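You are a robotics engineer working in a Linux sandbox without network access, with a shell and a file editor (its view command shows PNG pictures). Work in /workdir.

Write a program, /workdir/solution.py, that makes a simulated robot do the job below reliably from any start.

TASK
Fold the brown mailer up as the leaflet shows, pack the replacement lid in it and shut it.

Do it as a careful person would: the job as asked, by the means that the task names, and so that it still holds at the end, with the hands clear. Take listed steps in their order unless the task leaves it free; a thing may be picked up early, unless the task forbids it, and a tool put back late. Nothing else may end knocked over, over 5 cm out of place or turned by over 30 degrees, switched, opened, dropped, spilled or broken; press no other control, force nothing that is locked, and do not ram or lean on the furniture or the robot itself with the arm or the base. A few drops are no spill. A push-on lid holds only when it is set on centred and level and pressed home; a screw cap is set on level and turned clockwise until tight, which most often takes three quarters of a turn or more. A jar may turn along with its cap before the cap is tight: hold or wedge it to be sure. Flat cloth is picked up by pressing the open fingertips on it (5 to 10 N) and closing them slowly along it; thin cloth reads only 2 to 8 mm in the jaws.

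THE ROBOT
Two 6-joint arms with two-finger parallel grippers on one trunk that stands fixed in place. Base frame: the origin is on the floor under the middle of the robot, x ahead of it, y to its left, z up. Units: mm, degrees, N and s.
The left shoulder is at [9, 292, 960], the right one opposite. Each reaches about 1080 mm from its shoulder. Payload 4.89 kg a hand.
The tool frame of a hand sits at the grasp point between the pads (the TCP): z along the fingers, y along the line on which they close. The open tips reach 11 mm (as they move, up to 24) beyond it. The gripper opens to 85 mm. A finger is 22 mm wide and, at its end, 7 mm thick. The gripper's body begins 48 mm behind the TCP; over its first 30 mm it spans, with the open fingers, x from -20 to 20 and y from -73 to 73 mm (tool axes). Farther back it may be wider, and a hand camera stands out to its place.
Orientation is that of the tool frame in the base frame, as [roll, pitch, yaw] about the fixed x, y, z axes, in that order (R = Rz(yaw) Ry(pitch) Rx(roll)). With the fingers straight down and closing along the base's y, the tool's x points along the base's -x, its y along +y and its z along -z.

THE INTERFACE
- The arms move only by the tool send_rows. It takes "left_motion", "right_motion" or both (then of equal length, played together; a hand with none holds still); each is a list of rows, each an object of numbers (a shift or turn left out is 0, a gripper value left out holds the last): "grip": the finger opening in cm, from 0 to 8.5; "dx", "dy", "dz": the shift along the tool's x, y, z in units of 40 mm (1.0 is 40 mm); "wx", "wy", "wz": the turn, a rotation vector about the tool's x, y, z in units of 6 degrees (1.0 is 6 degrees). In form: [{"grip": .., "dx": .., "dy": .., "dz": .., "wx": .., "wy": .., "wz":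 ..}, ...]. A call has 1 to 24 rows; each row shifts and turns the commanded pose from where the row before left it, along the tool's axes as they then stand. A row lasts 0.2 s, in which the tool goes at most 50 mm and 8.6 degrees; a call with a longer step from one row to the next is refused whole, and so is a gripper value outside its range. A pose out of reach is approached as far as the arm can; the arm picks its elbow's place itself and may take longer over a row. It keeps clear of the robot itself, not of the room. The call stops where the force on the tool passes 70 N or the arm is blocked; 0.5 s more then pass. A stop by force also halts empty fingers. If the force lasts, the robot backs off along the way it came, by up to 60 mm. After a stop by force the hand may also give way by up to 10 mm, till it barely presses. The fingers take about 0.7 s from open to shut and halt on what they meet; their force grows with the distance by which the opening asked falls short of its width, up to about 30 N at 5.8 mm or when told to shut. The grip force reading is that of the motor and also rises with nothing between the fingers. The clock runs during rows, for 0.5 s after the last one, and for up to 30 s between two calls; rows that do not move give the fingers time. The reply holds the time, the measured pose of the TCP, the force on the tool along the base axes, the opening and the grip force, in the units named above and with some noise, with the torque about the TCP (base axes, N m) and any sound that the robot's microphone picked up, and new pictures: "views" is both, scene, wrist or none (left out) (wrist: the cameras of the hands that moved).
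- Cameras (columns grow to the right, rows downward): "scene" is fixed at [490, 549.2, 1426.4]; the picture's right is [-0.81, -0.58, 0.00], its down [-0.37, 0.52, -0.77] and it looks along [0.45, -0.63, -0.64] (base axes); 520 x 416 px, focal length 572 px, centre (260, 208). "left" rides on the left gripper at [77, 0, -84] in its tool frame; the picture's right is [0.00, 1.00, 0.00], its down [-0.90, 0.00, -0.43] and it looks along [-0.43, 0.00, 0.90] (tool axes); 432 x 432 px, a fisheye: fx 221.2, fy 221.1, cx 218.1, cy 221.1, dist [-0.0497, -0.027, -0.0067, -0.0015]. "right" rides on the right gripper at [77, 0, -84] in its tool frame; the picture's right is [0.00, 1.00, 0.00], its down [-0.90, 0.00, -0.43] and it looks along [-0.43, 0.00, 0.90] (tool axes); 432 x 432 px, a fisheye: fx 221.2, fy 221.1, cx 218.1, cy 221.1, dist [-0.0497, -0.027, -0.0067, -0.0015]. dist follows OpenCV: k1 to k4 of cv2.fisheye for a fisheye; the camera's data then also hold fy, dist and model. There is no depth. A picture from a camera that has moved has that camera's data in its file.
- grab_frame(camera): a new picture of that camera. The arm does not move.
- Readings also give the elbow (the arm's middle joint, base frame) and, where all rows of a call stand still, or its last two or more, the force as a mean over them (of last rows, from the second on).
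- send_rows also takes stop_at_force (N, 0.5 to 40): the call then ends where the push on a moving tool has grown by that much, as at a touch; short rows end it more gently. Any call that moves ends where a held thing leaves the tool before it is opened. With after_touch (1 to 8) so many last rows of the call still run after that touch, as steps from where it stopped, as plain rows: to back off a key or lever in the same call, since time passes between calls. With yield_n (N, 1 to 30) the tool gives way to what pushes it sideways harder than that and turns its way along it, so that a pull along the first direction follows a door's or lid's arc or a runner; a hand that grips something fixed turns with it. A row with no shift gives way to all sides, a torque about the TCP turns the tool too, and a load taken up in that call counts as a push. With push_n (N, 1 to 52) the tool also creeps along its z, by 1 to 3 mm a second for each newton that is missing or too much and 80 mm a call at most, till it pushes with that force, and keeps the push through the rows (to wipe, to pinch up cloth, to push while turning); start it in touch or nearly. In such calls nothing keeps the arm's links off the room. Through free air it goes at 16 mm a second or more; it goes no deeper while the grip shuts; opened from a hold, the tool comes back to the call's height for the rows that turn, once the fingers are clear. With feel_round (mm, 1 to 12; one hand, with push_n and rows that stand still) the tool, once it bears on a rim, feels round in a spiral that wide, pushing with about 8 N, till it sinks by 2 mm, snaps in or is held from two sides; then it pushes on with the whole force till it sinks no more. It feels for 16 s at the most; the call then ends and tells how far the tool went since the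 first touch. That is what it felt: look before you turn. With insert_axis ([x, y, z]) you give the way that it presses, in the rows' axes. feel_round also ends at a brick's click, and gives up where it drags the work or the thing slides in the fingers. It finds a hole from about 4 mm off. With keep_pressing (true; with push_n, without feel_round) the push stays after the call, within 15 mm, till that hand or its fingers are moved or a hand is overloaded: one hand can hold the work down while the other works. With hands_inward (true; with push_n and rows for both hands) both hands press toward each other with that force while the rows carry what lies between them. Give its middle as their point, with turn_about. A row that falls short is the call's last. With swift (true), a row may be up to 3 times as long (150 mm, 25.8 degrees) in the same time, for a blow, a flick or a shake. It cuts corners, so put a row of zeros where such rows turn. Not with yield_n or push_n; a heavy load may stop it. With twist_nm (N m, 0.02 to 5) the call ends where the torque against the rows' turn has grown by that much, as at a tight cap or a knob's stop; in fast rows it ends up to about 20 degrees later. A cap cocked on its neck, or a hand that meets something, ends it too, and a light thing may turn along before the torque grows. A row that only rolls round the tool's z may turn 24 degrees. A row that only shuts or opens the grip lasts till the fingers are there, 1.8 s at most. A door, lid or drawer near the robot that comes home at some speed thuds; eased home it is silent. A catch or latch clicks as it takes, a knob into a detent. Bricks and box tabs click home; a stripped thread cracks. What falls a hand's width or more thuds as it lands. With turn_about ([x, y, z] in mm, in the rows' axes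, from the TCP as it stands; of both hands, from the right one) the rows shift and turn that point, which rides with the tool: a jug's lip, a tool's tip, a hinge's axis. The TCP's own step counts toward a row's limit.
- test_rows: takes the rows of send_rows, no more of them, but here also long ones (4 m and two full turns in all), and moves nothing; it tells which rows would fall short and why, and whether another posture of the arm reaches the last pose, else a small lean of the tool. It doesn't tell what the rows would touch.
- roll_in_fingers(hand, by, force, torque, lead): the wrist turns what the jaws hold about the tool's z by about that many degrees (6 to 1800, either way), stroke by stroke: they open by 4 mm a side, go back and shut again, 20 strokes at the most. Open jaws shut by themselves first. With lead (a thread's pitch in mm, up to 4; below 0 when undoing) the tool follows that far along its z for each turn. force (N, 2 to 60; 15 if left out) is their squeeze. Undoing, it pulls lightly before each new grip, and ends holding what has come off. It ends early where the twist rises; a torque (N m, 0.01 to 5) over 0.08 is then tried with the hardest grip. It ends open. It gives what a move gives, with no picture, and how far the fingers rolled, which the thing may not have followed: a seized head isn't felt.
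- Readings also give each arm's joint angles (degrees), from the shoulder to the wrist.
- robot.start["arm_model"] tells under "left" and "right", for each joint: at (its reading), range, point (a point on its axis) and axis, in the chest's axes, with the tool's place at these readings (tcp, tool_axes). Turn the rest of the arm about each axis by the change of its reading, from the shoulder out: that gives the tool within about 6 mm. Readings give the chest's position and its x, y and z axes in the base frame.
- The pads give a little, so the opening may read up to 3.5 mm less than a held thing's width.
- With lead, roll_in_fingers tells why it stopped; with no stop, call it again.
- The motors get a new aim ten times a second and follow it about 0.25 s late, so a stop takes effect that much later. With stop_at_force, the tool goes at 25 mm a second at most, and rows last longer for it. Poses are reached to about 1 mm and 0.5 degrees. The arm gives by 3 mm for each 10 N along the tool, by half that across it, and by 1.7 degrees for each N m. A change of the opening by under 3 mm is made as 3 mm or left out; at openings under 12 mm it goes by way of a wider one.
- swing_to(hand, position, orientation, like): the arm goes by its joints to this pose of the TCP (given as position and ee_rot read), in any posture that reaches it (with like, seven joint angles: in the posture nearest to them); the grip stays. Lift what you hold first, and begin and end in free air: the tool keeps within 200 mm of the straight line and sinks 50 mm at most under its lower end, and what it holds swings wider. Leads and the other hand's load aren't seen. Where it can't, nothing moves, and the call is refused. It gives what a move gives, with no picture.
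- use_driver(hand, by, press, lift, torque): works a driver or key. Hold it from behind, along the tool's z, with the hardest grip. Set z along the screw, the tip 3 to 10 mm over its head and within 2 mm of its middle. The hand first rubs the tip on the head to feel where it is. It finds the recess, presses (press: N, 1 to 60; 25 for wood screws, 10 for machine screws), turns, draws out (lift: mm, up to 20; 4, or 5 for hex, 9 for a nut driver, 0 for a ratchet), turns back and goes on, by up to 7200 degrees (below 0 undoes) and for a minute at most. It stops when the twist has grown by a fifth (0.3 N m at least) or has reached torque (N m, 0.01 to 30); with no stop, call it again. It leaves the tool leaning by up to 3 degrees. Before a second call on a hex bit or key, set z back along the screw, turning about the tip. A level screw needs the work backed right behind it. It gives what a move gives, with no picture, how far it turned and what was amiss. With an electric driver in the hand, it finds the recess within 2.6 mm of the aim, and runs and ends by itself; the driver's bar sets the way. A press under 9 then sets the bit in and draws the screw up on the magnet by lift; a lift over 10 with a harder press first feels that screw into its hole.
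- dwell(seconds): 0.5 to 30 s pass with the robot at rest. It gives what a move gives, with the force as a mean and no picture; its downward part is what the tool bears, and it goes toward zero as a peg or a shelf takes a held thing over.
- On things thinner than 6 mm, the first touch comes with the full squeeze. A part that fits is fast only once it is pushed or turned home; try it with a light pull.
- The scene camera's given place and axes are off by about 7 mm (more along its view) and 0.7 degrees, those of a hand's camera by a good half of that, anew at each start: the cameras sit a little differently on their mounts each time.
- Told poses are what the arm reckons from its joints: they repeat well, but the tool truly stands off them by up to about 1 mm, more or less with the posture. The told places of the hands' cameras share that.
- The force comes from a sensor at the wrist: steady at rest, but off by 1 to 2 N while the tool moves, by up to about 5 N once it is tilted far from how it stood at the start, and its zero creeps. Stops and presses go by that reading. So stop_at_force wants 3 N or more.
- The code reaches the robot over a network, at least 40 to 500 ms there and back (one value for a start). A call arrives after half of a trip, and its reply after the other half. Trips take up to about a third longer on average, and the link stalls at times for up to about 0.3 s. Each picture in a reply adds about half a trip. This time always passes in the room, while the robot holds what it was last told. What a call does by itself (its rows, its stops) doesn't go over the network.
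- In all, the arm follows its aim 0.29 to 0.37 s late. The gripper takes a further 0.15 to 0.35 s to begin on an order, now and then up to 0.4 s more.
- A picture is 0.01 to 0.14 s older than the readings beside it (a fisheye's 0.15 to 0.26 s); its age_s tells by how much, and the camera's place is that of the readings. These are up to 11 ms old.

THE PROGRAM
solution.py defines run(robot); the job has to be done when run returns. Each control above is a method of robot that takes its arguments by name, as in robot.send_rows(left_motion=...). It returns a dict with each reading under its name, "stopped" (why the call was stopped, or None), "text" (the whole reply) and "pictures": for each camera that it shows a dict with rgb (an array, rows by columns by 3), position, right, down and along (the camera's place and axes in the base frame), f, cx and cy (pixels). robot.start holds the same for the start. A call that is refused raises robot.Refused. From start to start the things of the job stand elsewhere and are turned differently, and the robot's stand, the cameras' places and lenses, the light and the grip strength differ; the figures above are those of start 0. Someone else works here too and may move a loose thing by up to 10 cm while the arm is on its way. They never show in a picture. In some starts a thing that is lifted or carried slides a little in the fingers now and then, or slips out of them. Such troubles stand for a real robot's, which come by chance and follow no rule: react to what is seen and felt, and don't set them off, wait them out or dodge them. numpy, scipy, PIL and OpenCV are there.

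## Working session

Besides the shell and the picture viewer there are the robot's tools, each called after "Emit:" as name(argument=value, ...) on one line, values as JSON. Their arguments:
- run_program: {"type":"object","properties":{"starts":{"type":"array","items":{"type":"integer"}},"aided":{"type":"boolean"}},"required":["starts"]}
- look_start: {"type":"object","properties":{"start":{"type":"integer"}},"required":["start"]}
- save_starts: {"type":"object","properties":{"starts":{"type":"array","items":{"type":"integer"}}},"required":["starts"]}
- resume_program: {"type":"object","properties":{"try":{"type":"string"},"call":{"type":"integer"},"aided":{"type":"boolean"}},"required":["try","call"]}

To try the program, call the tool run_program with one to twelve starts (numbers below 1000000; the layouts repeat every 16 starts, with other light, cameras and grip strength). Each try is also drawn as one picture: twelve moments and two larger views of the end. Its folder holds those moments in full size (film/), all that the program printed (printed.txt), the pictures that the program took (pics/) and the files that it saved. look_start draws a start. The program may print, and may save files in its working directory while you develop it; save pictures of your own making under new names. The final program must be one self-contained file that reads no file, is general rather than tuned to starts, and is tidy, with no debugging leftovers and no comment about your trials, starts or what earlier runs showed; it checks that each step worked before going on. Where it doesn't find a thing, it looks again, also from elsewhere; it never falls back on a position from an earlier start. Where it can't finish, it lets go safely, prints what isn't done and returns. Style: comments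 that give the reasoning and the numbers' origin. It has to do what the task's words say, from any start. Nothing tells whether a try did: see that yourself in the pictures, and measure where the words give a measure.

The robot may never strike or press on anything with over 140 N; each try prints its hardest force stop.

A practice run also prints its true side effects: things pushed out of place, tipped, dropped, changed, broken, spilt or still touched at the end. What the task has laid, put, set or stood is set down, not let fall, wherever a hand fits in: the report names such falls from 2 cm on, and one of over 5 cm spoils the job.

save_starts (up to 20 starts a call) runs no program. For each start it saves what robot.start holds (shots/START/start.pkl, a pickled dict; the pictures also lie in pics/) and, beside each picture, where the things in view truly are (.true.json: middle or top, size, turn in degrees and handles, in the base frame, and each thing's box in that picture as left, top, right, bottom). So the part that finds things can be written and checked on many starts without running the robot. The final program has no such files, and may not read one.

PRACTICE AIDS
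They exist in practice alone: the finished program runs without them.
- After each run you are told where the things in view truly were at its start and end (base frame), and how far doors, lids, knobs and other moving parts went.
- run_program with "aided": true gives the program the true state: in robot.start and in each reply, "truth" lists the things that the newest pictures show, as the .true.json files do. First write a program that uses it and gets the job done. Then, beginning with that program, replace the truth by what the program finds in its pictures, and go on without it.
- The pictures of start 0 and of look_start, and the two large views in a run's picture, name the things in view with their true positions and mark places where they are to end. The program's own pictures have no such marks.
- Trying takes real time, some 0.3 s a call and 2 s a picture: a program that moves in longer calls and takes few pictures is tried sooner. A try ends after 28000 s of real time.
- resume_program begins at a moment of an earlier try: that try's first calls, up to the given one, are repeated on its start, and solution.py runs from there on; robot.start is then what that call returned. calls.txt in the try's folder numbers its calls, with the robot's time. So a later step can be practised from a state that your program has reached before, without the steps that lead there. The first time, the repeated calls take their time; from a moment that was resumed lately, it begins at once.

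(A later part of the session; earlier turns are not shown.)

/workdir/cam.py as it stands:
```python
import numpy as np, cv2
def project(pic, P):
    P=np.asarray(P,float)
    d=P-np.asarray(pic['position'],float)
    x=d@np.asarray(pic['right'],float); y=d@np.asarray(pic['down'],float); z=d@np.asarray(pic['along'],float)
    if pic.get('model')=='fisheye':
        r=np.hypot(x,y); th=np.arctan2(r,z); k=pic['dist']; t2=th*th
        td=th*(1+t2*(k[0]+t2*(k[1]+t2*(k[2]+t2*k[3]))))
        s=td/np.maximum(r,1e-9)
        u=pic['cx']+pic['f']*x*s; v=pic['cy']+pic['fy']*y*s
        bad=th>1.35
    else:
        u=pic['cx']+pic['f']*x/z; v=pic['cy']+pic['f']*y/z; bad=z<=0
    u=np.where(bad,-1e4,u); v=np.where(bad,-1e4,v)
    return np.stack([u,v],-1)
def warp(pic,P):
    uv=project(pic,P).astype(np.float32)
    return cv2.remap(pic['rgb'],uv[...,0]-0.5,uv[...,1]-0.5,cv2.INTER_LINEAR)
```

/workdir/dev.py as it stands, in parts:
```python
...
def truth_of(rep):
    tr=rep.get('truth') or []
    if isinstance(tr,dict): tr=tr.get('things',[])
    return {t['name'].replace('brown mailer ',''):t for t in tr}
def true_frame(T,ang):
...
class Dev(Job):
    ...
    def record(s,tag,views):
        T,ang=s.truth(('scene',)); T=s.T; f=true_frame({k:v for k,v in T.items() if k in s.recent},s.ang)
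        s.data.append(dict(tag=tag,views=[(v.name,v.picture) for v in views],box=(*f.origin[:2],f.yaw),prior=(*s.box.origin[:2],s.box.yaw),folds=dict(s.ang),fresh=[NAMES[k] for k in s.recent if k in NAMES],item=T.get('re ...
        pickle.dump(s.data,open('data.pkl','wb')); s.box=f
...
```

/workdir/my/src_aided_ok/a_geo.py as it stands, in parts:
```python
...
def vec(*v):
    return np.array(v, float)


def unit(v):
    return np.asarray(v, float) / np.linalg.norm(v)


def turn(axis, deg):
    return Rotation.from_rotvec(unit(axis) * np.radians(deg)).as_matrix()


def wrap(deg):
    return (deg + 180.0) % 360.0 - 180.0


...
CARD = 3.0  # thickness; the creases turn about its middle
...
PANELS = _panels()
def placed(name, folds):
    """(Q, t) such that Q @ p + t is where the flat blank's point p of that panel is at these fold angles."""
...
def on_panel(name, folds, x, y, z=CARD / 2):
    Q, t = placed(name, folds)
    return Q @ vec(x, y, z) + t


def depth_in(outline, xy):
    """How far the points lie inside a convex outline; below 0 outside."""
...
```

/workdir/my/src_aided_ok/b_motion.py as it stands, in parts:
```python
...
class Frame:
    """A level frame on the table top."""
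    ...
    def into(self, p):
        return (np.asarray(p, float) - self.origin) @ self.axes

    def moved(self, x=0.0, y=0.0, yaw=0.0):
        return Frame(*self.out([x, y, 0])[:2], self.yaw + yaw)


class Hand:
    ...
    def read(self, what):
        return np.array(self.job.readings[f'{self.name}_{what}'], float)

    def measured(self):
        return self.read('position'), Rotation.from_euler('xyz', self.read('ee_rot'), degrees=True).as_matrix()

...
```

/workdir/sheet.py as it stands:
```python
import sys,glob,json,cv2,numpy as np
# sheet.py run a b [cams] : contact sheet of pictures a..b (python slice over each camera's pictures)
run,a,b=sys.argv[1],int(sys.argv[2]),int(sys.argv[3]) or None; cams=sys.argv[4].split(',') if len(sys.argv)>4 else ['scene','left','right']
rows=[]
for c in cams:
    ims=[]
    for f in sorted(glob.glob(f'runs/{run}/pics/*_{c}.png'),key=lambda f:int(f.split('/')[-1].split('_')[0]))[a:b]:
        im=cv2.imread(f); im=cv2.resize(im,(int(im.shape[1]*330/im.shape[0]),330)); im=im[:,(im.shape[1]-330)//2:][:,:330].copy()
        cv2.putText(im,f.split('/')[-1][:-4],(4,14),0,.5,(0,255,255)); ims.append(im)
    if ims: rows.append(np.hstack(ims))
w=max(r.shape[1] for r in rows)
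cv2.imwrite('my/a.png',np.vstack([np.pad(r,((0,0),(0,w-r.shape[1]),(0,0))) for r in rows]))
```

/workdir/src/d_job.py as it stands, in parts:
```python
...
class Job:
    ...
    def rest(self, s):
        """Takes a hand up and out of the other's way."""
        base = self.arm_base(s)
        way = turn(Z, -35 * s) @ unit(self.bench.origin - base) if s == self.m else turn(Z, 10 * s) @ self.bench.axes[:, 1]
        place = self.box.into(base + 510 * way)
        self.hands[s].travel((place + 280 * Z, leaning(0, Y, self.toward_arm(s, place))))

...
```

```bash
cd /workdir && ls runs/060_start4 && cat runs/060_start4/log.txt | cut -c1-260 | tail -20; tail -8 runs/060_start4/calls.txt | cut -c1-300; tail -20 runs/060_start4/printed.txt
```

```text
calls.txt
data.pkl
film
film.png
log.txt
pics
printed.txt
solution.py
#34 push from [-143.1  124.7   -9.3]
#50 push from [-53.8  98.8 -10.2]
#63 push from [ -6.8  85.2 -10.6]
#80 push from [-3.6  2.8 -1.2]
#97 push from [-1.8  0.5  0.2]
#104 STEP placed: off [ 0.1 -0.1] -0.0 |  | l F[0 0 1] w0.0 r F[0 0 0] w85.3
#201 STEP raise_back []: off [-0.   0.1] 0.4 | Lbe=-25 back=88 flap=3 lid=-9 | l F[-1  0  0] w0.0 r F[0 0 0] w0.0
#244 STEP raise_front []: off [-0.3  0.9] 0.3 | Lbe=-25 Lfe=-25 Rfe=-25 back=88 flap=3 front=90 lid=-9 | l F[-1  1  0] w0.0 r F[ 0 -1  0] w0.0
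#299 STEP fold_ears [1, False]: off [-0.5 -1. ] -0.5 | Lbe=-25 Lfe=-25 back=77 flap=3 front=81 lid=-9 | l F[-1  1  0] w0.0 r F[0 0 0] w0.0
#373 STEP fold_ears [-1, True]: off [-0.  -0.6] 0.1 | Lbe=92 Lfe=88 back=90 flap=3 front=89 lid=-9 | l F[-1  0  1] w0.0 r F[1 0 0] w0.0
   STOP stopped in row 6 (left hand): the force on the tool passed its limit at 70 N (the readings are from after the stop); the
TROUBLE the left hand was stopped: stopped in row 6 (left hand): the force on the tool passed its limit at 70 N (the readings are from after the stop); the commanded pose is now the measured one
#401 trouble: off [ 0.2 -0.1] 0.0 | Lbe=92 Lfe=88 Rbe=93 Rfe=83 back=89 front=89 lid=-9 | l F[-1  1  3] w0.0 r F[-1 -2  1] w0.0
394 673.4 s send_rows
395 674.5 s send_rows
396 676.3 s send_rows
397 678.0 s send_rows
398 679.7 s send_rows
399 679.8 s grab_frame
400 679.9 s grab_frame
401 680.0 s grab_frame
```

```bash
cd /workdir && ls runs/060_start4/pics | tail -12; sed -n 372,401p runs/060_start4/calls.txt; ls runs/060_start4/film; python sheet.py 060_start4 -1 0
```

```text
422_left.json
422_left.png
425_left.json
425_left.png
426_scene.json
426_scene.png
442_scene.json
442_scene.png
443_left.json
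443_left.png
444_right.json
444_right.png
372 644.3 s grab_frame
373 644.4 s grab_frame
374 647.4 s send_rows
375 648.5 s send_rows
376 649.7 s send_rows
377 650.8 s send_rows
378 651.9 s dwell
379 652.0 s grab_frame
380 654.4 s send_rows
381 655.5 s dwell
382 655.6 s grab_frame
383 655.7 s grab_frame
384 657.7 s send_rows
385 658.8 s send_rows
386 660.0 s send_rows
387 661.1 s send_rows
388 663.9 s send_rows
389 665.0 s send_rows
390 666.1 s send_rows
391 667.3 s send_rows
392 671.0 s send_rows
393 672.2 s send_rows
394 673.4 s send_rows
395 674.5 s send_rows
396 676.3 s send_rows
397 678.0 s send_rows
398 679.7 s send_rows
399 679.8 s grab_frame
400 679.9 s grab_frame
401 680.0 s grab_frame
00_0s.png
01_32s.png
02_62s.png
03_101s.png
04_142s.png
05_219s.png
06_299s.png
07_371s.png
08_432s.png
09_505s.png
10_627s.png
11_680s.png
```

View /workdir/my/a.png

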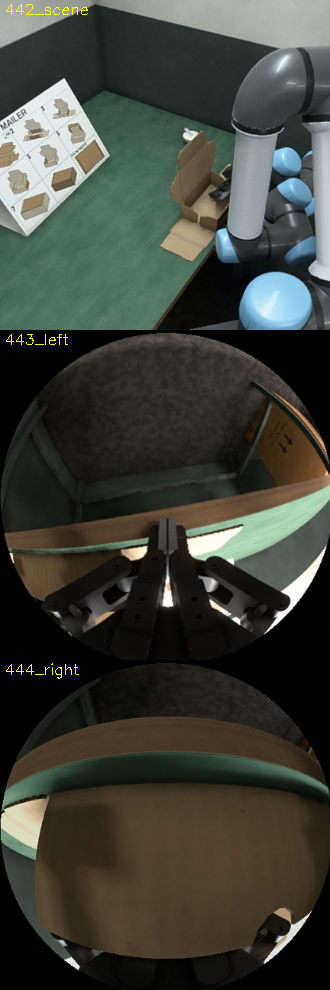

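```bash
cd /workdir && cat > t1.py <<'E'
from dev import *
import cam
out=[]
for st in (1,4,5):
    D=pickle.load(open(f'runs/060_start{st}/data.pkl','rb'))
    print(st,[d['tag'] for d in D])
    d=[d for d in D if d['tag']=='calib'][0]
    f=Frame(*d['box']); print(d['box'])
    g=np.mgrid[-260:260:1.0,300:-140:-1.0].transpose(2,1,0)
    P=f.out(np.dstack([g,np.zeros(g.shape[:2])]))
    im=cam.warp(d['views'][0][1],P).copy()
    cv2.line(im,(0,335),(520,335),(255,0,0),1)
    out.append(im)
cv2.imwrite('my/a.png',np.hstack(out)[...,::-1])
E
python t1.py
```

```text
1 ['flat', 'flat', 'flat', 'flat', 'flat', 'flat', 'flat', 'calib', 'raise_back []', 'raise_front []', 'fold_ears [1, False]', 'fold_ears [-1, True]', 'raise_side [-1]', 'raise_side [1]', 'roll_side [1, False]', 'roll_side [-1, True]', 'fold_wing [1]', 'fold_wing [-1]', 'fold_flap []', 'item', 'pack_item []', 'lower_lid []', 'tuck_flap []']
(np.float64(625.8181817857545), np.float64(250.00000000094522), -90.00000000175731)
4 ['item', 'flat', 'flat', 'flat', 'flat', 'calib', 'raise_back []', 'raise_front []', 'fold_ears [1, False]', 'fold_ears [-1, True]']
(np.float64(576.9067825276973), np.float64(360.3280854239425), -44.836787393945855)
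5 ['item', 'flat', 'flat', 'flat', 'calib', 'raise_back []', 'raise_front []', 'fold_ears [1, False]', 'fold_ears [-1, True]', 'raise_side [-1]', 'raise_side [1]', 'roll_side [1, False]', 'roll_side [-1, True]', 'fold_wing [1]', 'fold_wing [-1]', 'fold_flap []', 'item', 'pack_item []', 'lower_lid []', 'tuck_flap []']
(np.float64(567.6193877583148), np.float64(367.97902638561555), -45.11425558166591)
```

View /workdir/my/a.png

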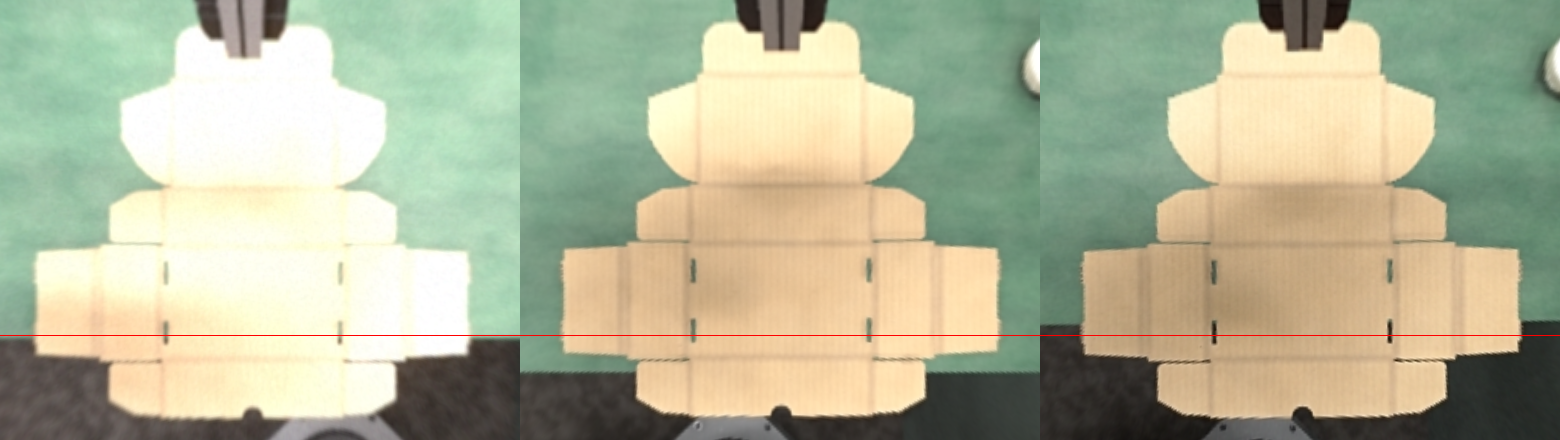

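```bash
cd /workdir
cat > t1.py <<'E'
from dev import *
import cam,json
out=[]
for st in range(16):
    S=pickle.load(open(f'shots/{st}/start.pkl','rb'))
    g=np.mgrid[1100:-700:-6.0,1400:100:-6.0].transpose(2,1,0)[...,::-1]
    P=np.dstack([g,np.full(g.shape[:2],TABLE)])
    a=cam.warp(S['pictures']['scene'],P).copy()
    for c in ('left','right'):
        pic=S['pictures'][c]; b=cam.warp(pic,P); uv=cam.project(pic,P)
        ok=(np.hypot(uv[...,0]-216,uv[...,1]-216)<205)&(uv[...,1]<300)&(a.sum(-1)==0)
        a[ok]=b[ok]
    T={}
    for f in glob.glob(f'shots/{st}/pics/*.true.json'):
        t=json.load(open(f)); t=t['things'] if isinstance(t,dict) else t
        T.update({x['name']:x for x in t})
    m=T['brown mailer']; it=T.get('replacement lid',{})
    print(st,m['centre'],m['yaw'],m.get('size'),it.get('centre'),it.get('yaw'),it.get('size'),[ (k,v.get('centre')) for k,v in T.items() if 'mailer' not in k and 'lid' not in k], S['chest position'] if 'chest position' in S else '', S['left_position'],S['right_position'])
    cv2.putText(a,str(st),(4,14),0,.5,(255,255,0)); out.append(a)
cv2.imwrite('my/a.png',np.vstack([np.hstack(out[i:i+4]) for i in range(0,16,4)])[...,::-1])
print(S.keys(), {k:v for k,v in S['pictures']['left'].items() if k!='rgb'})
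E
python t1.py
```

```text
0 [783.0, -115.0, 741.0] -50.0 [186.0, 113.0, 3.0] [722.0, -381.0, 756.0] 53.0 [73.0, 59.0, 32.0] [] [-0.1, 0.0, 960.0] [614.8, 53.0, 1001.5] [424.9, -366.5, 1065.8]
1 [730.0, -118.0, 741.0] -74.0 [186.0, 113.0, 3.0] [732.0, -416.0, 756.0] -124.0 [73.0, 59.0, 32.0] [] [-0.1, 0.1, 960.0] [554.3, 82.7, 1061.3] [436.0, -352.8, 1028.9]
2 [704.0, 99.0, 741.0] -82.0 [186.0, 113.0, 3.0] [779.0, -208.0, 756.0] -92.0 [73.0, 59.0, 32.0] [] [0.1, -0.1, 960.1] [607.8, 338.9, 1034.2] [675.5, -268.5, 974.1]
3 [598.0, 566.0, 741.0] 8.0 [186.0, 113.0, 3.0] [691.0, 350.0, 756.0] 157.0 [73.0, 59.0, 32.0] [] [0.1, -0.1, 960.0] [453.2, 562.1, 1011.5] [555.3, 80.1, 1011.3]
4 [565.0, 548.0, 741.0] -54.0 [186.0, 113.0, 3.0] None None None [] [0.1, 0.0, 960.0] [407.6, 578.0, 1042.7] [474.3, 5.6, 1026.1]
5 [488.0, 555.0, 741.0] -51.0 [186.0, 113.0, 3.0] [680.0, 354.0, 756.0] 130.0 [73.0, 59.0, 32.0] [] [-0.3, -0.0, 960.1] [493.8, 546.2, 1022.5] [474.2, 11.2, 1034.5]
6 [805.0, -13.0, 741.0] 178.0 [186.0, 113.0, 3.0] [827.0, -348.0, 756.0] 179.0 [73.0, 59.0, 32.0] [] [0.0, -0.3, 960.0] [641.1, 202.6, 1004.5] [640.9, -404.3, 1011.0]
7 [534.0, 653.0, 741.0] -2.0 [186.0, 113.0, 3.0] [800.0, 258.0, 756.0] 1.0 [73.0, 59.0, 32.0] [] [-0.0, 0.1, 960.1] [457.8, 491.5, 975.4] [556.4, 66.2, 1044.8]
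8 [469.0, 646.0, 741.0] -37.0 [186.0, 113.0, 3.0] [594.0, 353.0, 756.0] 47.0 [73.0, 59.0, 32.0] [] [0.1, 0.1, 960.1] [318.4, 790.5, 1046.4] [465.6, 88.1, 996.5]
9 [456.0, 560.0, 741.0] -55.0 [186.0, 113.0, 3.0] [681.0, 388.0, 756.0] -156.0 [73.0, 59.0, 32.0] [] [0.0, 0.0, 960.0] [460.9, 553.2, 1035.9] [469.3, 64.8, 1072.0]
10 [732.0, -92.0, 741.0] -67.0 [186.0, 113.0, 3.0] [686.0, -339.0, 756.0] 31.0 [73.0, 59.0, 32.0] [] [0.0, -0.2, 960.0] [553.6, 86.6, 1007.7] [562.3, -424.9, 1066.7]
11 [751.0, -46.0, 741.0] -63.0 [186.0, 113.0, 3.0] [854.0, -381.0, 756.0] 141.0 [73.0, 59.0, 32.0] [] [0.0, -0.0, 960.1] [536.7, 164.5, 1054.4] [515.2, -362.7, 986.0]
12 [721.0, 31.0, 741.0] -110.0 [186.0, 113.0, 3.0] [779.0, -241.0, 756.0] 162.0 [73.0, 59.0, 32.0] [] [0.1, -0.3, 960.0] [657.2, 180.0, 1024.9] [580.3, -254.0, 1019.1]
13 [536.0, 573.0, 741.0] -68.0 [186.0, 113.0, 3.0] [761.0, 360.0, 756.0] -129.0 [73.0, 59.0, 32.0] [] [-0.1, 0.1, 960.0] [407.9, 484.9, 1016.8] [468.6, 73.1, 1027.4]
14 [506.0, 572.0, 741.0] -87.0 [186.0, 113.0, 3.0] [593.0, 388.0, 756.0] -73.0 [73.0, 59.0, 32.0] [] [-0.1, 0.0, 959.9] [416.5, 605.6, 1002.3] [474.5, 9.5, 1053.3]
15 [756.0, -9.0, 741.0] -133.0 [186.0, 113.0, 3.0] [749.0, -205.0, 756.0] 152.0 [73.0, 59.0, 32.0] [] [0.0, 0.0, 960.2] [572.0, 158.6, 1052.0] [675.5, -426.0, 1053.1]
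dict_keys(['stopped', 'text', 'time', 'left_position', 'left_ee_rot', 'left_ft_force', 'left_ft_torque', 'left_gripper_width', 'left_gripper_force', 'left_joint angles', 'left_elbow', 'right_position', 'right_ee_rot', 'right_ft_force', 'right_ft_torque', 'right_gripper_width', 'right_gripper_force', 'right_joint angles', 'right_elbow', 'chest position', 'chest axes', 'pictures', 'arm_model']) {'position': array([ 496.7,  157.8, 1136.8]), 'right': array([-0.,  1., -0.]), 'down': array([0.9, 0. , 0.4]), 'along': array([ 0.4, -0. , -0.9]), 'f': 221.2, 'cx': 218.1, 'cy': 221.1, 'fy': 221.1, 'dist': array([-0., -0., -0., -0.]), 'model': 'fisheye', 'age_s': 0.204}
```

View /workdir/my/a.png

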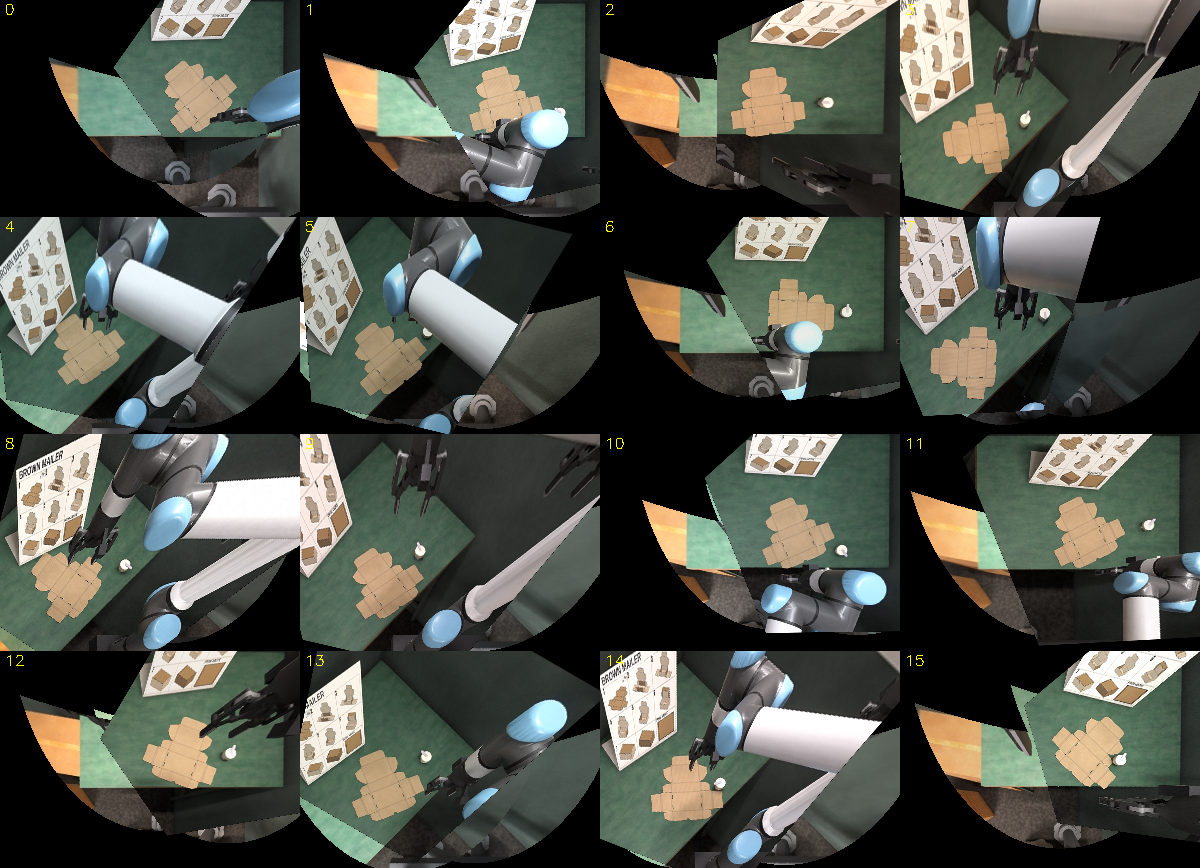

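```bash
cd /workdir && cat > t1.py <<'E'
from dev import *
import cam,json
rows=[]
for st,tags in ((1,('raise_back []','raise_side [1]','fold_wing [-1]','lower_lid []','tuck_flap []')),(5,('raise_front []','fold_ears [-1, True]','roll_side [-1, True]','pack_item []','tuck_flap []'))):
    D=pickle.load(open(f'runs/060_start{st}/data.pkl','rb'))
    for k in (0,1):
        rows.append(np.hstack([[d for d in D if d['tag']==t][0]['views'][k][1]['rgb'][10:320,60:380] for t in tags]))
cv2.imwrite('my/a.png',np.vstack(rows)[...,::-1])
E
python t1.py
```

```text
(no output)
```

View /workdir/my/a.png

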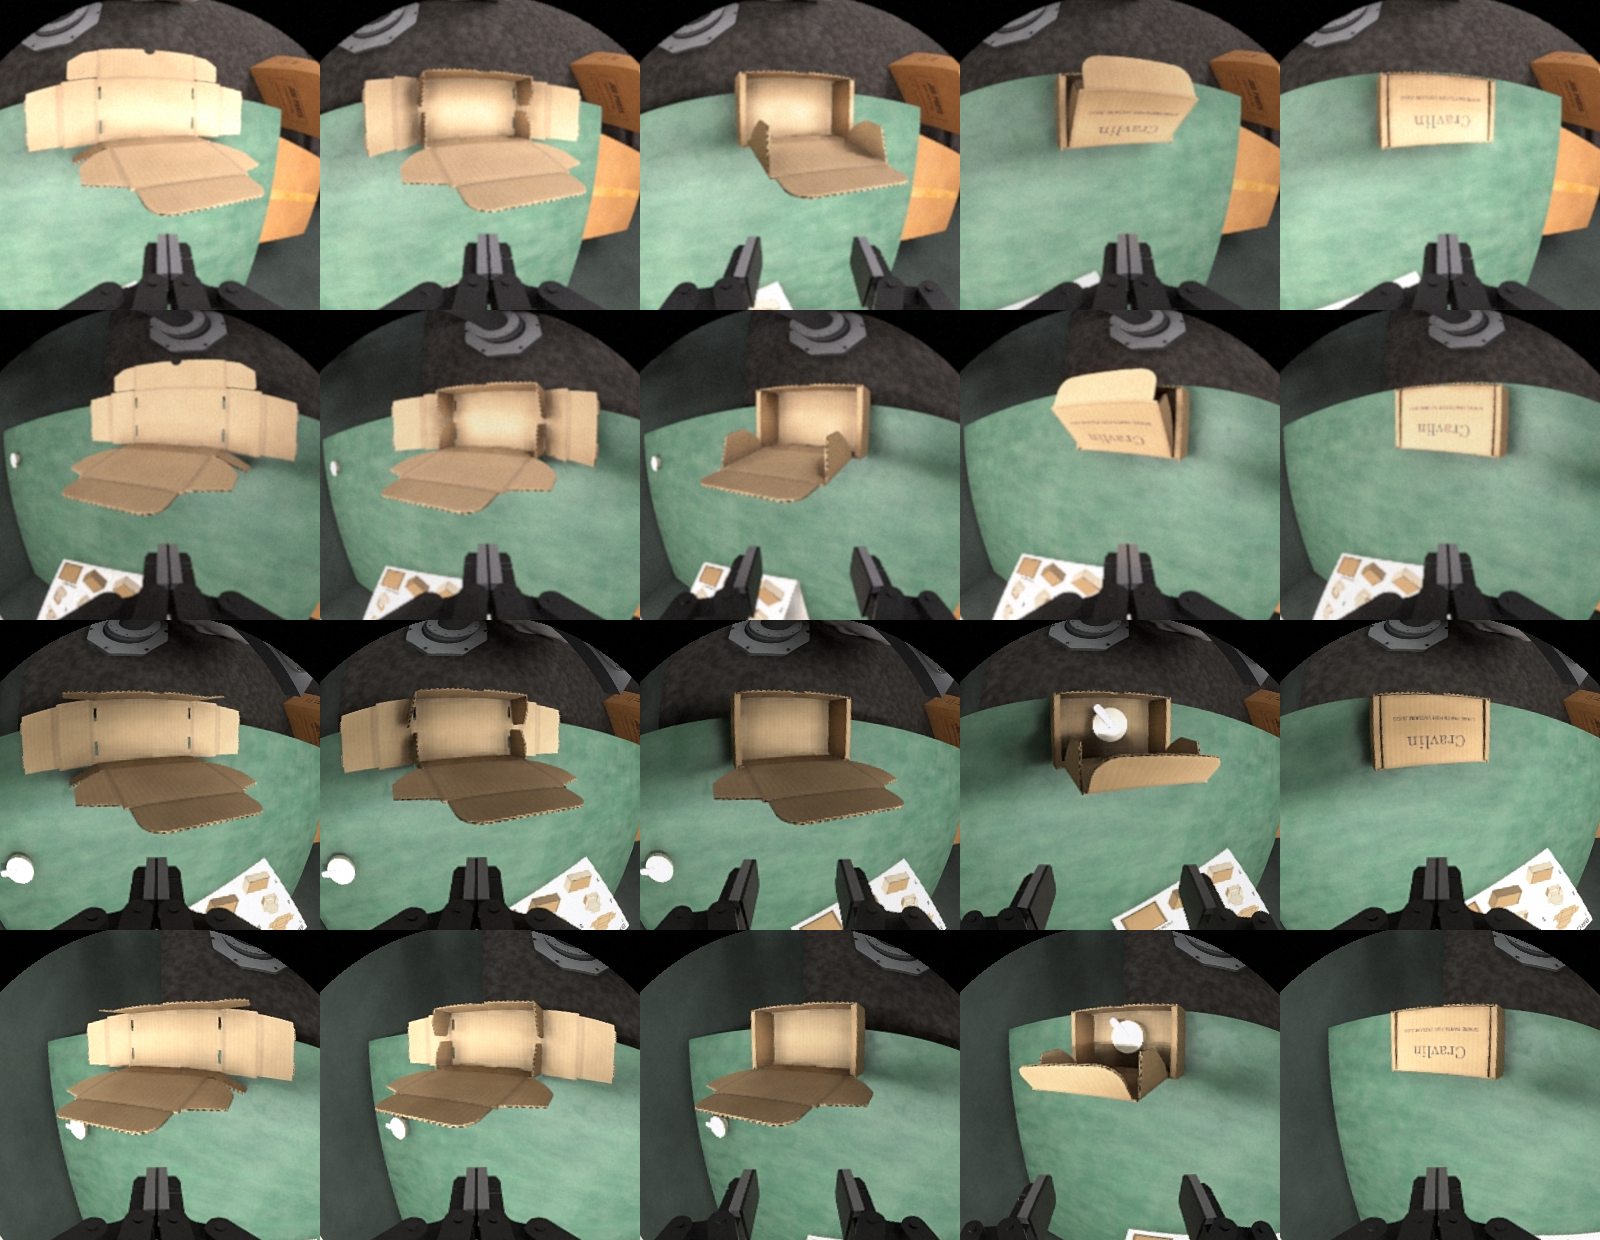

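```bash
cd /workdir && cat > t1.py <<'E'
from dev import *
import cam,json
np.set_printoptions(precision=2)
def truth(st):
    T={}
    for f in glob.glob(f'shots/{st}/pics/*.true.json'):
        t=json.load(open(f)); t=t['things'] if isinstance(t,dict) else t
        T.update({x['name']:x for x in t})
    return T
for st in range(16):
    S=pickle.load(open(f'shots/{st}/start.pkl','rb')); T=truth(st); m=T['brown mailer']; f=Frame(*m['centre'][:2],m['yaw'])
    line=f'{st:2d}'
    for c in ('scene','left','right'):
        pic=S['pictures'][c]; im=pic['rgb'].astype(float); R,G,B=im.transpose(2,0,1)
        g=(G>1.15*R)&(G>1.08*B)&(G>40)
        gr=np.median(im[g],0) if g.sum()>500 else vec(0,1,0)
        P=f.out(np.column_stack([SHEET,np.full(len(SHEET),3)])); v=cam.warp(pic,P[None])[0].astype(float); v=v[v[:,0]>90]
        cd=np.median(v,0) if len(v)>100 else vec(0,1,0)
        fl=''
        if c!='scene':
            v=im[30:110,150:280].reshape(-1,3); v=v[(v[:,0]>v[:,1])&(v[:,0]>20)&(v[:,0]<120)]
            if len(v)>300: v=np.median(v,0); fl='fl %3d %.2f %.2f'%(v[1],v[0]/v[1],v[2]/v[1])
        line+=' | gr %3d %.2f %.2f cd %3d %.2f %.2f %s'%(gr[1],gr[0]/gr[1],gr[2]/gr[1],cd[1],cd[0]/cd[1],cd[2]/cd[1],fl)
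    print(line)
E
python t1.py
```

```text
 0 | gr 107 0.73 0.86 cd 169 1.16 0.81  | gr 164 0.74 0.88 cd 226 0.98 0.91 fl  50 1.02 0.98 | gr 186 0.80 0.85 cd 243 1.03 0.95 fl  56 1.11 0.95
 1 | gr 117 0.74 0.84 cd 186 1.17 0.80  | gr 219 0.79 0.85 cd 254 1.00 1.00 fl  67 1.10 0.96 | gr 193 0.81 0.85 cd 225 1.01 0.99 fl  56 1.11 0.93
 2 | gr 107 0.81 0.79 cd 169 1.26 0.74  | gr 179 0.82 0.80 cd 253 1.00 0.86 fl  67 1.15 0.90 | gr 158 0.80 0.82 cd 247 1.02 0.86 fl  48 1.12 0.90
 3 | gr 107 0.80 0.78 cd 168 1.26 0.73  | gr 153 0.82 0.78 cd 222 1.14 0.77 fl  55 1.18 0.87 | gr 180 0.81 0.82 cd 254 1.00 0.93 fl  64 1.12 0.91
 4 | gr  94 0.70 0.84 cd 155 1.12 0.79  | gr 175 0.77 0.85 cd 254 1.00 0.84 fl  61 1.08 0.92 | gr 114 0.79 0.86 cd 243 0.98 0.97 fl  55 1.04 0.93
 5 | gr  92 0.72 0.84 cd 137 1.14 0.77  | gr 167 0.75 0.84 cd 246 1.03 0.81 fl  47 1.09 0.91 | gr 213 0.83 0.81 cd 251 1.01 0.95 fl  62 1.13 0.89
 6 | gr 100 0.75 0.78 cd 166 1.18 0.75  | gr 162 0.78 0.81 cd 226 1.01 0.86 fl  51 1.10 0.90 | gr 199 0.79 0.84 cd 255 1.00 1.00 fl  60 1.08 0.92
 7 | gr  99 0.75 0.85 cd 159 1.20 0.81  | gr 152 0.72 0.89 cd 226 1.01 0.88 fl  39 1.03 1.00 | gr 152 0.78 0.88 cd 207 1.00 0.95 fl  40 1.10 0.97
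 8 | gr 106 0.77 0.82 cd 171 1.20 0.77  | gr 135 0.84 0.73 cd 205 1.23 0.72 fl  56 1.25 0.80 | gr 176 0.80 0.83 cd 255 1.00 0.88 fl  60 1.12 0.92
 9 | gr 102 0.78 0.84 cd 156 1.22 0.79  | gr 167 0.77 0.87 cd 234 1.09 0.84 fl  48 1.08 0.94 | gr 213 0.77 0.86 cd 255 1.00 1.00 fl  61 1.07 0.95
10 | gr 103 0.75 0.85 cd 166 1.17 0.81  | gr 197 0.76 0.86 cd 254 1.00 0.94 fl  65 1.06 0.95 | gr 184 0.76 0.89 cd 254 0.99 0.98 fl  57 1.04 0.98
11 | gr 104 0.78 0.81 cd 170 1.22 0.77  | gr 229 0.79 0.84 cd 254 0.98 1.00 fl  71 1.07 0.92 | gr 245 0.81 0.84 cd 255 1.00 1.00 fl  75 1.11 0.91
12 | gr 116 0.78 0.79 cd 187 1.21 0.76  | gr 197 0.81 0.81 cd 255 1.00 0.95 fl  62 1.13 0.89 | gr 202 0.84 0.81 cd 244 1.04 0.99 fl  62 1.18 0.89
13 | gr  96 0.74 0.80 cd 162 1.17 0.75  | gr 180 0.75 0.84 cd 255 1.00 0.84 fl  68 1.06 0.91 | gr 157 0.74 0.85 cd 242 0.98 0.92 fl  62 1.05 0.95
14 | gr 111 0.78 0.83 cd 175 1.22 0.78  | gr 190 0.82 0.84 cd 255 1.00 0.91 fl  66 1.12 0.92 | gr 217 0.80 0.82 cd 255 1.00 1.00 fl  67 1.07 0.91
15 | gr 120 0.75 0.81 cd 193 1.18 0.77  | gr 184 0.80 0.82 cd 234 0.99 0.96 fl  62 1.13 0.90 | gr 155 0.83 0.81 cd 229 1.00 0.91 fl  47 1.13 0.87
```

```bash
cd /workdir && cat > src/c_vision.py <<'E'


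# ---------------------------------------------------------------- seeing

class View:
    """A picture, sorted into card, green table and the rest."""

    def __init__(self, name, picture, mount=np.zeros(6)):
        self.name, self.picture, self.mount = name, picture, mount
        self.rgb = picture['rgb'].astype(np.float32)
        R, G, B = cv2.GaussianBlur(self.rgb, (0, 0), 0.6).transpose(2, 0, 1) + 1
        # Colours are taken relative to the table's, which cancels the camera's gain and cast.
        table = (G > 1.1 * R) & (G > 1.04 * B) & (G > 70)
        r, g, b = (c / (np.median(c[table]) if table.sum() > 2000 else usual) for c, usual in zip((R, G, B), (125, 160, 133)))
        glare = (R > 0.95 * G) & (R > 205)
        self.card = ((r > 1.3 * g) & (b < 0.69 * r) & (R > 35) | glare).astype(np.float32)
        self.green = ((r < 1.15 * g) & (g > 0.5) & ~glare).astype(np.float32)
        self.white = ((B > 0.8 * R) & (R > 0.92 * G) & ((r > 1.45) | (R > 235))).astype(np.float32)
        self.dark = (g < 0.5).astype(np.float32)

    def camera(self, change=0.0):
        """Its place and axes; mount is the shift and turn by which it sits otherwise than told."""
        axes = np.column_stack([self.picture[k] for k in ('right', 'down', 'along')])
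        mount = self.mount + change
        return self.picture['position'] + axes @ mount[:3], axes @ Rotation.from_rotvec(mount[3:], degrees=True).as_matrix()

    def pixels(self, points, change=0.0):
        (eye, axes), p = self.camera(change), self.picture
        x, y, z = np.moveaxis((points - eye) @ axes, -1, 0)
        aside = np.hypot(x, y) + 1e-9
        angle = np.arctan2(aside, z)
        if p.get('model') == 'fisheye':
            scale, seen = angle * np.polyval([*p['dist'][::-1], 1], angle ** 2) / aside, angle < 1.0
        else:
            scale, seen = 1 / np.maximum(z, 1e-9), z > 0
        uv = np.stack([p['cx'] + p['f'] * x * scale, p['cy'] + p.get('fy', p['f']) * y * scale], -1) - 0.5
        return np.where(seen[..., None], uv, -1e3)

    @staticmethod
    def at(image, uv):
        """The image's values at a two-dimensional array of pixels; 0 outside."""
        return cv2.remap(image, uv.astype(np.float32), None, cv2.INTER_LINEAR)

    def edges(self, uv, normal, reach, inside, outside):
        """How far along each normal the nearest change from inside to outside lies; nan where none is in reach."""
        t = np.arange(-reach - 3, reach + 3.1, 0.5)
        line = uv[:, None] + t[:, None] * normal[:, None]
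        a, b = self.at(inside, line), self.at(outside, line)
        n = len(t) - 12
        score = sum(a[:, k:k + n] + b[:, 12 - k:12 - k + n] for k in range(6)) / 12
        best = (score - 0.12 * np.abs(t[6:-6]) / reach).argmax(1)
        # The edge is where the colour has come halfway, which the area under its course tells to a fraction of a pixel.
        rows = np.arange(len(uv))
        colours = self.at(self.rgb, line)[rows[:, None], best[:, None] + np.arange(1, 12)]
        step = colours[:, :1] - colours[:, -1:]
        course = np.clip(((colours - colours[:, -1:]) * step).sum(-1) / ((step ** 2).sum(-1) + 1), 0, 1)
        return np.where(score[rows, best] > 0.75, t[best + 1] + 0.5 * course.sum(1) - 0.25, np.nan)


def _edge_samples(outline):
    """Points 7 mm apart round a panel, and the outline's direction there."""
    corners, points, ways = np.array([[*p, 0] for p in outline], float), [], []
    for a, b in zip(corners, np.roll(corners, -1, 0)):
        n = max(1, round(np.linalg.norm(b - a) / 7))
        points += list(a + np.outer((np.arange(n) + 0.5) / n, b - a))
        ways += [unit(b - a)] * n
    return np.array(points), np.array(ways)


EDGE_SAMPLES = {name: _edge_samples(panel[3]) for name, panel in PANELS.items()}


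def hits_card(eye, points, folds):
    """Whether the lines of sight from eye through these points, both in the box frame, meet a panel."""
    hit = np.zeros(len(points), bool)
    for name, panel in PANELS.items():
        Q, t = placed(name, folds)
        start, way = (eye - t) @ Q, (points - eye) @ Q
        for face in (0, CARD):
            hit |= depth_in(panel[3], (start + way * (face - start[2]) / (way[:, 2:] + 1e-9))[:, :2]) > 0
    return hit


def silhouette(view, box, folds):
    """The mailer's outline in a view: {panel: its points on the flat blank}, and the points 4 mm outside of them."""
    eye, rim, beside = box.into(view.camera()[0]), [], []
    for name, (points, ways) in EDGE_SAMPLES.items():
        Q, t = placed(name, folds)
        out = np.cross(points - (eye - t) @ Q, ways)
        out *= (np.sign((out * (points - points.mean(0))).sum(1)) / np.linalg.norm(out, axis=1))[:, None]
        rim.append(points + CARD * (out[:, 2:] > 0) * Z)
        beside.append((rim[-1] + 4 * out) @ Q.T + t)
    beside = np.vstack(beside)
    free = ~hits_card(eye, beside, folds)
    parts = np.split(free, np.cumsum([len(r) for r in rim]))
    return {name: r[part] for name, r, part in zip(PANELS, rim, parts)}, beside[free]


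def folded(rim, folds):
    return np.vstack([on_panel(name, folds, *points.T) for name, points in rim.items()])


class Fit:
    """The mailer's pose and fold angles that best explain its outline in some views.

    doubts holds, for each fold that is to be measured, by how many degrees it may be off.  With calibrate, the
    camera's mount is measured too, which takes views from different heights and turns of the hand.
    """

    def __init__(self, views, box, folds=(), doubts=(), reach=14, calibrate=False):
        folds, doubts, n = dict(folds), dict(doubts), len(views)
        # Unknowns and their spreads: pose, mount, folds; for each view the arm's own error and the edges' bloom.
        spread = np.concatenate([[50, 50, 20], vec(2.3, 2.3, 4, 0.25, 0.25, 0.25) if calibrate else [1e-3] * 6,
                                 list(doubts.values()), np.tile([0.4, 0.4, 0.4, 0.6], n)])

        def state(x):
            return box.moved(*x[:3]), {**folds, **{k: folds.get(k, 0) + v for k, v in zip(doubts, x[9:])}}

        def pixels(x, i, points):
            own = x[len(x) - 4 * (n - i):][:3]
            return views[i].pixels(state(x)[0].out(points), x[3:9] + np.append(own, [0, 0, 0]))

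        x = np.zeros(len(spread))
        for reach in np.maximum(reach * vec(1, 1, 0.6, 0.35, 0, 0), 3):
            found = []
            for i, view in enumerate(views):
                rim, beside = silhouette(view, *state(x))
                uv = pixels(x, i, folded(rim, state(x)[1]))
                normal = pixels(x, i, beside) - uv
                normal /= np.linalg.norm(normal, axis=1, keepdims=True) + 1e-9
                off = view.edges(uv, normal, round(reach), view.card, 1 - view.card)
                found.append((rim, normal, uv + off[:, None] * normal))

            def misses(x):
                return np.concatenate([((pixels(x, i, folded(rim, state(x)[1])) - edge) * normal).sum(1)
                                       + x[len(x) - 4 * (n - i) + 3] for i, (rim, normal, edge) in enumerate(found)])

            miss = misses(x)
            seen = np.isfinite(miss)
            slope = np.column_stack([misses(x + 1e-3 * e * spread)[seen] - miss[seen] for e in np.eye(len(x))]) * 1e3
            step = np.zeros(len(x))
            for _ in range(8):  # least squares, in which far-off points count less and less
                weight = 1 / (1 + ((miss[seen] + slope @ step) / (reach / 4)) ** 2) / (reach / 3) ** 2
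                step = -np.linalg.solve(slope.T @ (weight[:, None] * slope) + np.eye(len(x)),
                                        slope.T @ (weight * miss[seen]) + x / spread)
            x = x + step * spread
        (self.box, self.folds), self.mount = state(x), views[0].mount + x[3:9]
        near = np.abs(np.nan_to_num(misses(x), nan=99)) < 1.5
        self.match = near.mean()  # the share of the outline that was found where it should be
        names = [name for rim, _, _ in found for name, points in rim.items() for _ in points]
        self.matches = {name: near[[k == name for k in names]] for name in PANELS}
        self.debug = found, x
E
python - <<'E'
import re
s=open('/workdir/src/a_geo.py').read()
s=s.replace("""    return Q @ vec(x, y, z) + t
""","""    return np.stack(np.broadcast_arrays(x, y, z), -1) @ Q.T + t
""")
s=s.replace("""def turn(axis, deg):
    return Rotation.from_rotvec(unit(axis) * np.radians(deg)).as_matrix()
""","""def turn(axis, deg):
    return cv2.Rodrigues(unit(axis) * np.radians(deg))[0]
""")
open('/workdir/src/a_geo.py','w').write(s)
E
cat > t1.py <<'E'
from dev import *
import time
np.set_printoptions(precision=2)
for st in (1,4,5):
    D=pickle.load(open(f'runs/060_start{st}/data.pkl','rb'))
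    d=[d for d in D if d['tag']=='calib'][0]; true=Frame(*d['box'])
    for idx in ([0],[1],[2],[3],[4],[0,1,2],[0,1,2,3,4]):
        t=time.time()
        f=Fit([View(*d['views'][i]) for i in idx],true.moved(6,-5,2),calibrate=len(idx)>1)
        print(st,idx,true.into(f.box.origin)[:2],'%.2f'%wrap(f.box.yaw-true.yaw),'match %.2f'%f.match,f.mount,f.debug[1][9:],'%.1fs'%(time.time()-t))
E
python t1.py
```

```text
1 [0] [-7.6  -2.31] -0.13 match 0.92 [-0.  0. -0.  0. -0. -0.] [-0.    0.12 -0.25 -0.11] 0.2s
1 [1] [-2.2   3.94] -0.16 match 0.84 [-0.  0. -0. -0.  0.  0.] [-0.    0.06 -0.12 -0.37] 0.2s
1 [2] [-2.21 -9.22] -0.26 match 0.73 [-0.  0. -0.  0. -0. -0.] [-0.    0.01 -0.02 -0.69] 0.2s
1 [3] [-8.36 -3.01] -0.19 match 0.94 [-0. -0.  0. -0. -0. -0.] [-0.05 -0.05  0.1   0.15] 0.2s
1 [4] [-6.77 -3.72] -0.20 match 0.95 [-0.  0. -0. -0. -0. -0.] [-0.09  0.07 -0.14 -0.48] 0.2s
1 [0, 1, 2] [-0.85 -2.58] -0.10 match 0.84 [-4.11  1.08 -0.88  0.1  -0.35 -0.19] [ 0.06 -0.07 -0.18  0.08 -0.03  0.09  0.04 -0.14 -0.15  0.01  0.13 -0.3 ] 0.7s
1 [0, 1, 2, 3, 4] [-0.74 -2.69] -0.15 match 0.88 [-4.13  0.67 -1.05 -0.   -0.34 -0.14] [-0.16 -0.34 -0.27  0.07 -0.26  0.04  0.03 -0.14 -0.17 -0.18  0.06 -0.29 -0.12  0.15  0.05 -0.1   0.58  0.36  0.13  0.18] 1.4s
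4 [0] [0.53 0.59] 0.05 match 0.95 [ 0. -0.  0. -0. -0. -0.] [ 0.   -0.06  0.12  0.05] 0.2s
4 [1] [1.28 2.47] -0.00 match 0.86 [ 0. -0.  0.  0. -0. -0.] [ 0.   -0.14  0.29  0.02] 0.2s
4 [2] [ 2.1  -0.35] 0.03 match 0.79 [ 0. -0.  0. -0. -0. -0.] [ 0.   -0.09  0.19 -0.09] 0.2s
4 [3] [ 0.28 -0.01] 0.18 match 0.97 [-0. -0.  0. -0. -0. -0.] [-0.06 -0.06  0.12  0.1 ] 0.2s
4 [4] [0.77 0.53] -0.01 match 0.99 [ 0. -0.  0.  0.  0. -0.] [ 0.07 -0.06  0.12  0.05] 0.2s
4 [0, 1, 2] [2.13 1.06] 0.05 match 0.87 [-0.14 -0.55  1.06 -0.09 -0.2  -0.1 ] [ 0.04  0.01 -0.06 -0.13 -0.01 -0.01  0.06 -0.18 -0.03 -0.02  0.01 -0.34] 0.6s
4 [0, 1, 2, 3, 4] [2.31 1.05] 0.23 match 0.91 [-0.29 -0.81  0.93 -0.15 -0.1  -0.24] [-0.04 -0.05 -0.08 -0.13 -0.05 -0.05  0.06 -0.18 -0.04 -0.02  0.03 -0.33 -0.36  0.22  0.02 -0.13  0.47 -0.12 -0.01  0.02] 1.4s
5 [0] [ 1.31 -0.55] 0.22 match 0.92 [-0. -0.  0.  0. -0. -0.] [-0.   -0.12  0.24  0.12] 0.2s
5 [1] [ 1.36 -0.42] 0.14 match 0.85 [-0. -0.  0.  0. -0. -0.] [-0.   -0.17  0.36  0.15] 0.2s
5 [2] [ 1.22 -0.71] 0.19 match 0.77 [-0. -0.  0.  0. -0. -0.] [-0.   -0.17  0.34  0.16] 0.2s
5 [3] [ 0.93 -0.05] 0.25 match 0.95 [-0. -0.  0.  0. -0. -0.] [-0.09 -0.1   0.2   0.16] 0.2s
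5 [4] [ 1.12 -1.33] 0.20 match 0.97 [ 0. -0.  0.  0. -0. -0.] [ 0.1  -0.08  0.16  0.13] 0.2s
5 [0, 1, 2] [ 1.58 -0.6 ] 0.23 match 0.86 [ 1.79 -0.09  1.9   0.11 -0.29 -0.15] [ 0.1   0.03 -0.03 -0.15 -0.03  0.03  0.03 -0.16 -0.02 -0.06  0.02 -0.24] 0.7s
5 [0, 1, 2, 3, 4] [ 1.58 -0.61] 0.11 match 0.90 [ 1.77 -0.43  1.76  0.04 -0.33 -0.03] [-0.02 -0.06 -0.05 -0.14 -0.1   0.05  0.04 -0.16 -0.06 -0.14  0.   -0.24 -0.25 -0.33 -0.14 -0.14  0.48  0.47  0.16 -0.05] 1.4s
```

```bash
cd /workdir && cat > t1.py <<'E'
from dev import *
rows=[[],[]]
for st in (1,4,5):
    D=pickle.load(open(f'runs/060_start{st}/data.pkl','rb'))
    for d in D:
        if d['tag']!='item': continue
        it=d['item']; f=Frame(*it['centre'][:2],it['yaw']).moved(7)
        g=np.mgrid[-75:75:0.4,75:-75:-0.4].transpose(2,1,0)
        P=f.out(np.dstack([g,np.full(g.shape[:2],22)]))
        for k,v in enumerate(d['views']):
            v=View(*v); im=v.at(v.rgb,v.pixels(P)).astype(np.uint8).copy(); cv2.circle(im,(187,187),74,(255,0,0),1)
            print(st,v.name,f.into(v.camera()[0]),im[187,200],im[187,300])
            rows[k].append(im)
cv2.imwrite('my/a.png',np.vstack([np.hstack(r) for r in rows])[...,::-1])
E
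python t1.py
```

```text
1 right [  1.7  -0.  380.7] [245 240 241] [126 145 129]
1 right [  0.9  -1.  201. ] [242 239 237] [ 98 122 102]
4 left [ 21.   -8.4 330.4] [240 229 211] [ 89 114  96]
4 left [ 19.9  -8.3 201.4] [201 191 171] [ 88 111  95]
5 left [ -2.5   0.2 331.2] [255 255 248] [ 94 114  98]
5 left [ -1.9   0.7 201. ] [203 194 175] [60 66 52]
5 left [ 67.8  69.9 380.3] [239 233 216] [78 98 84]
5 left [ 68.1  70.8 201.2] [190 181 163] [ 79 100  84]
```

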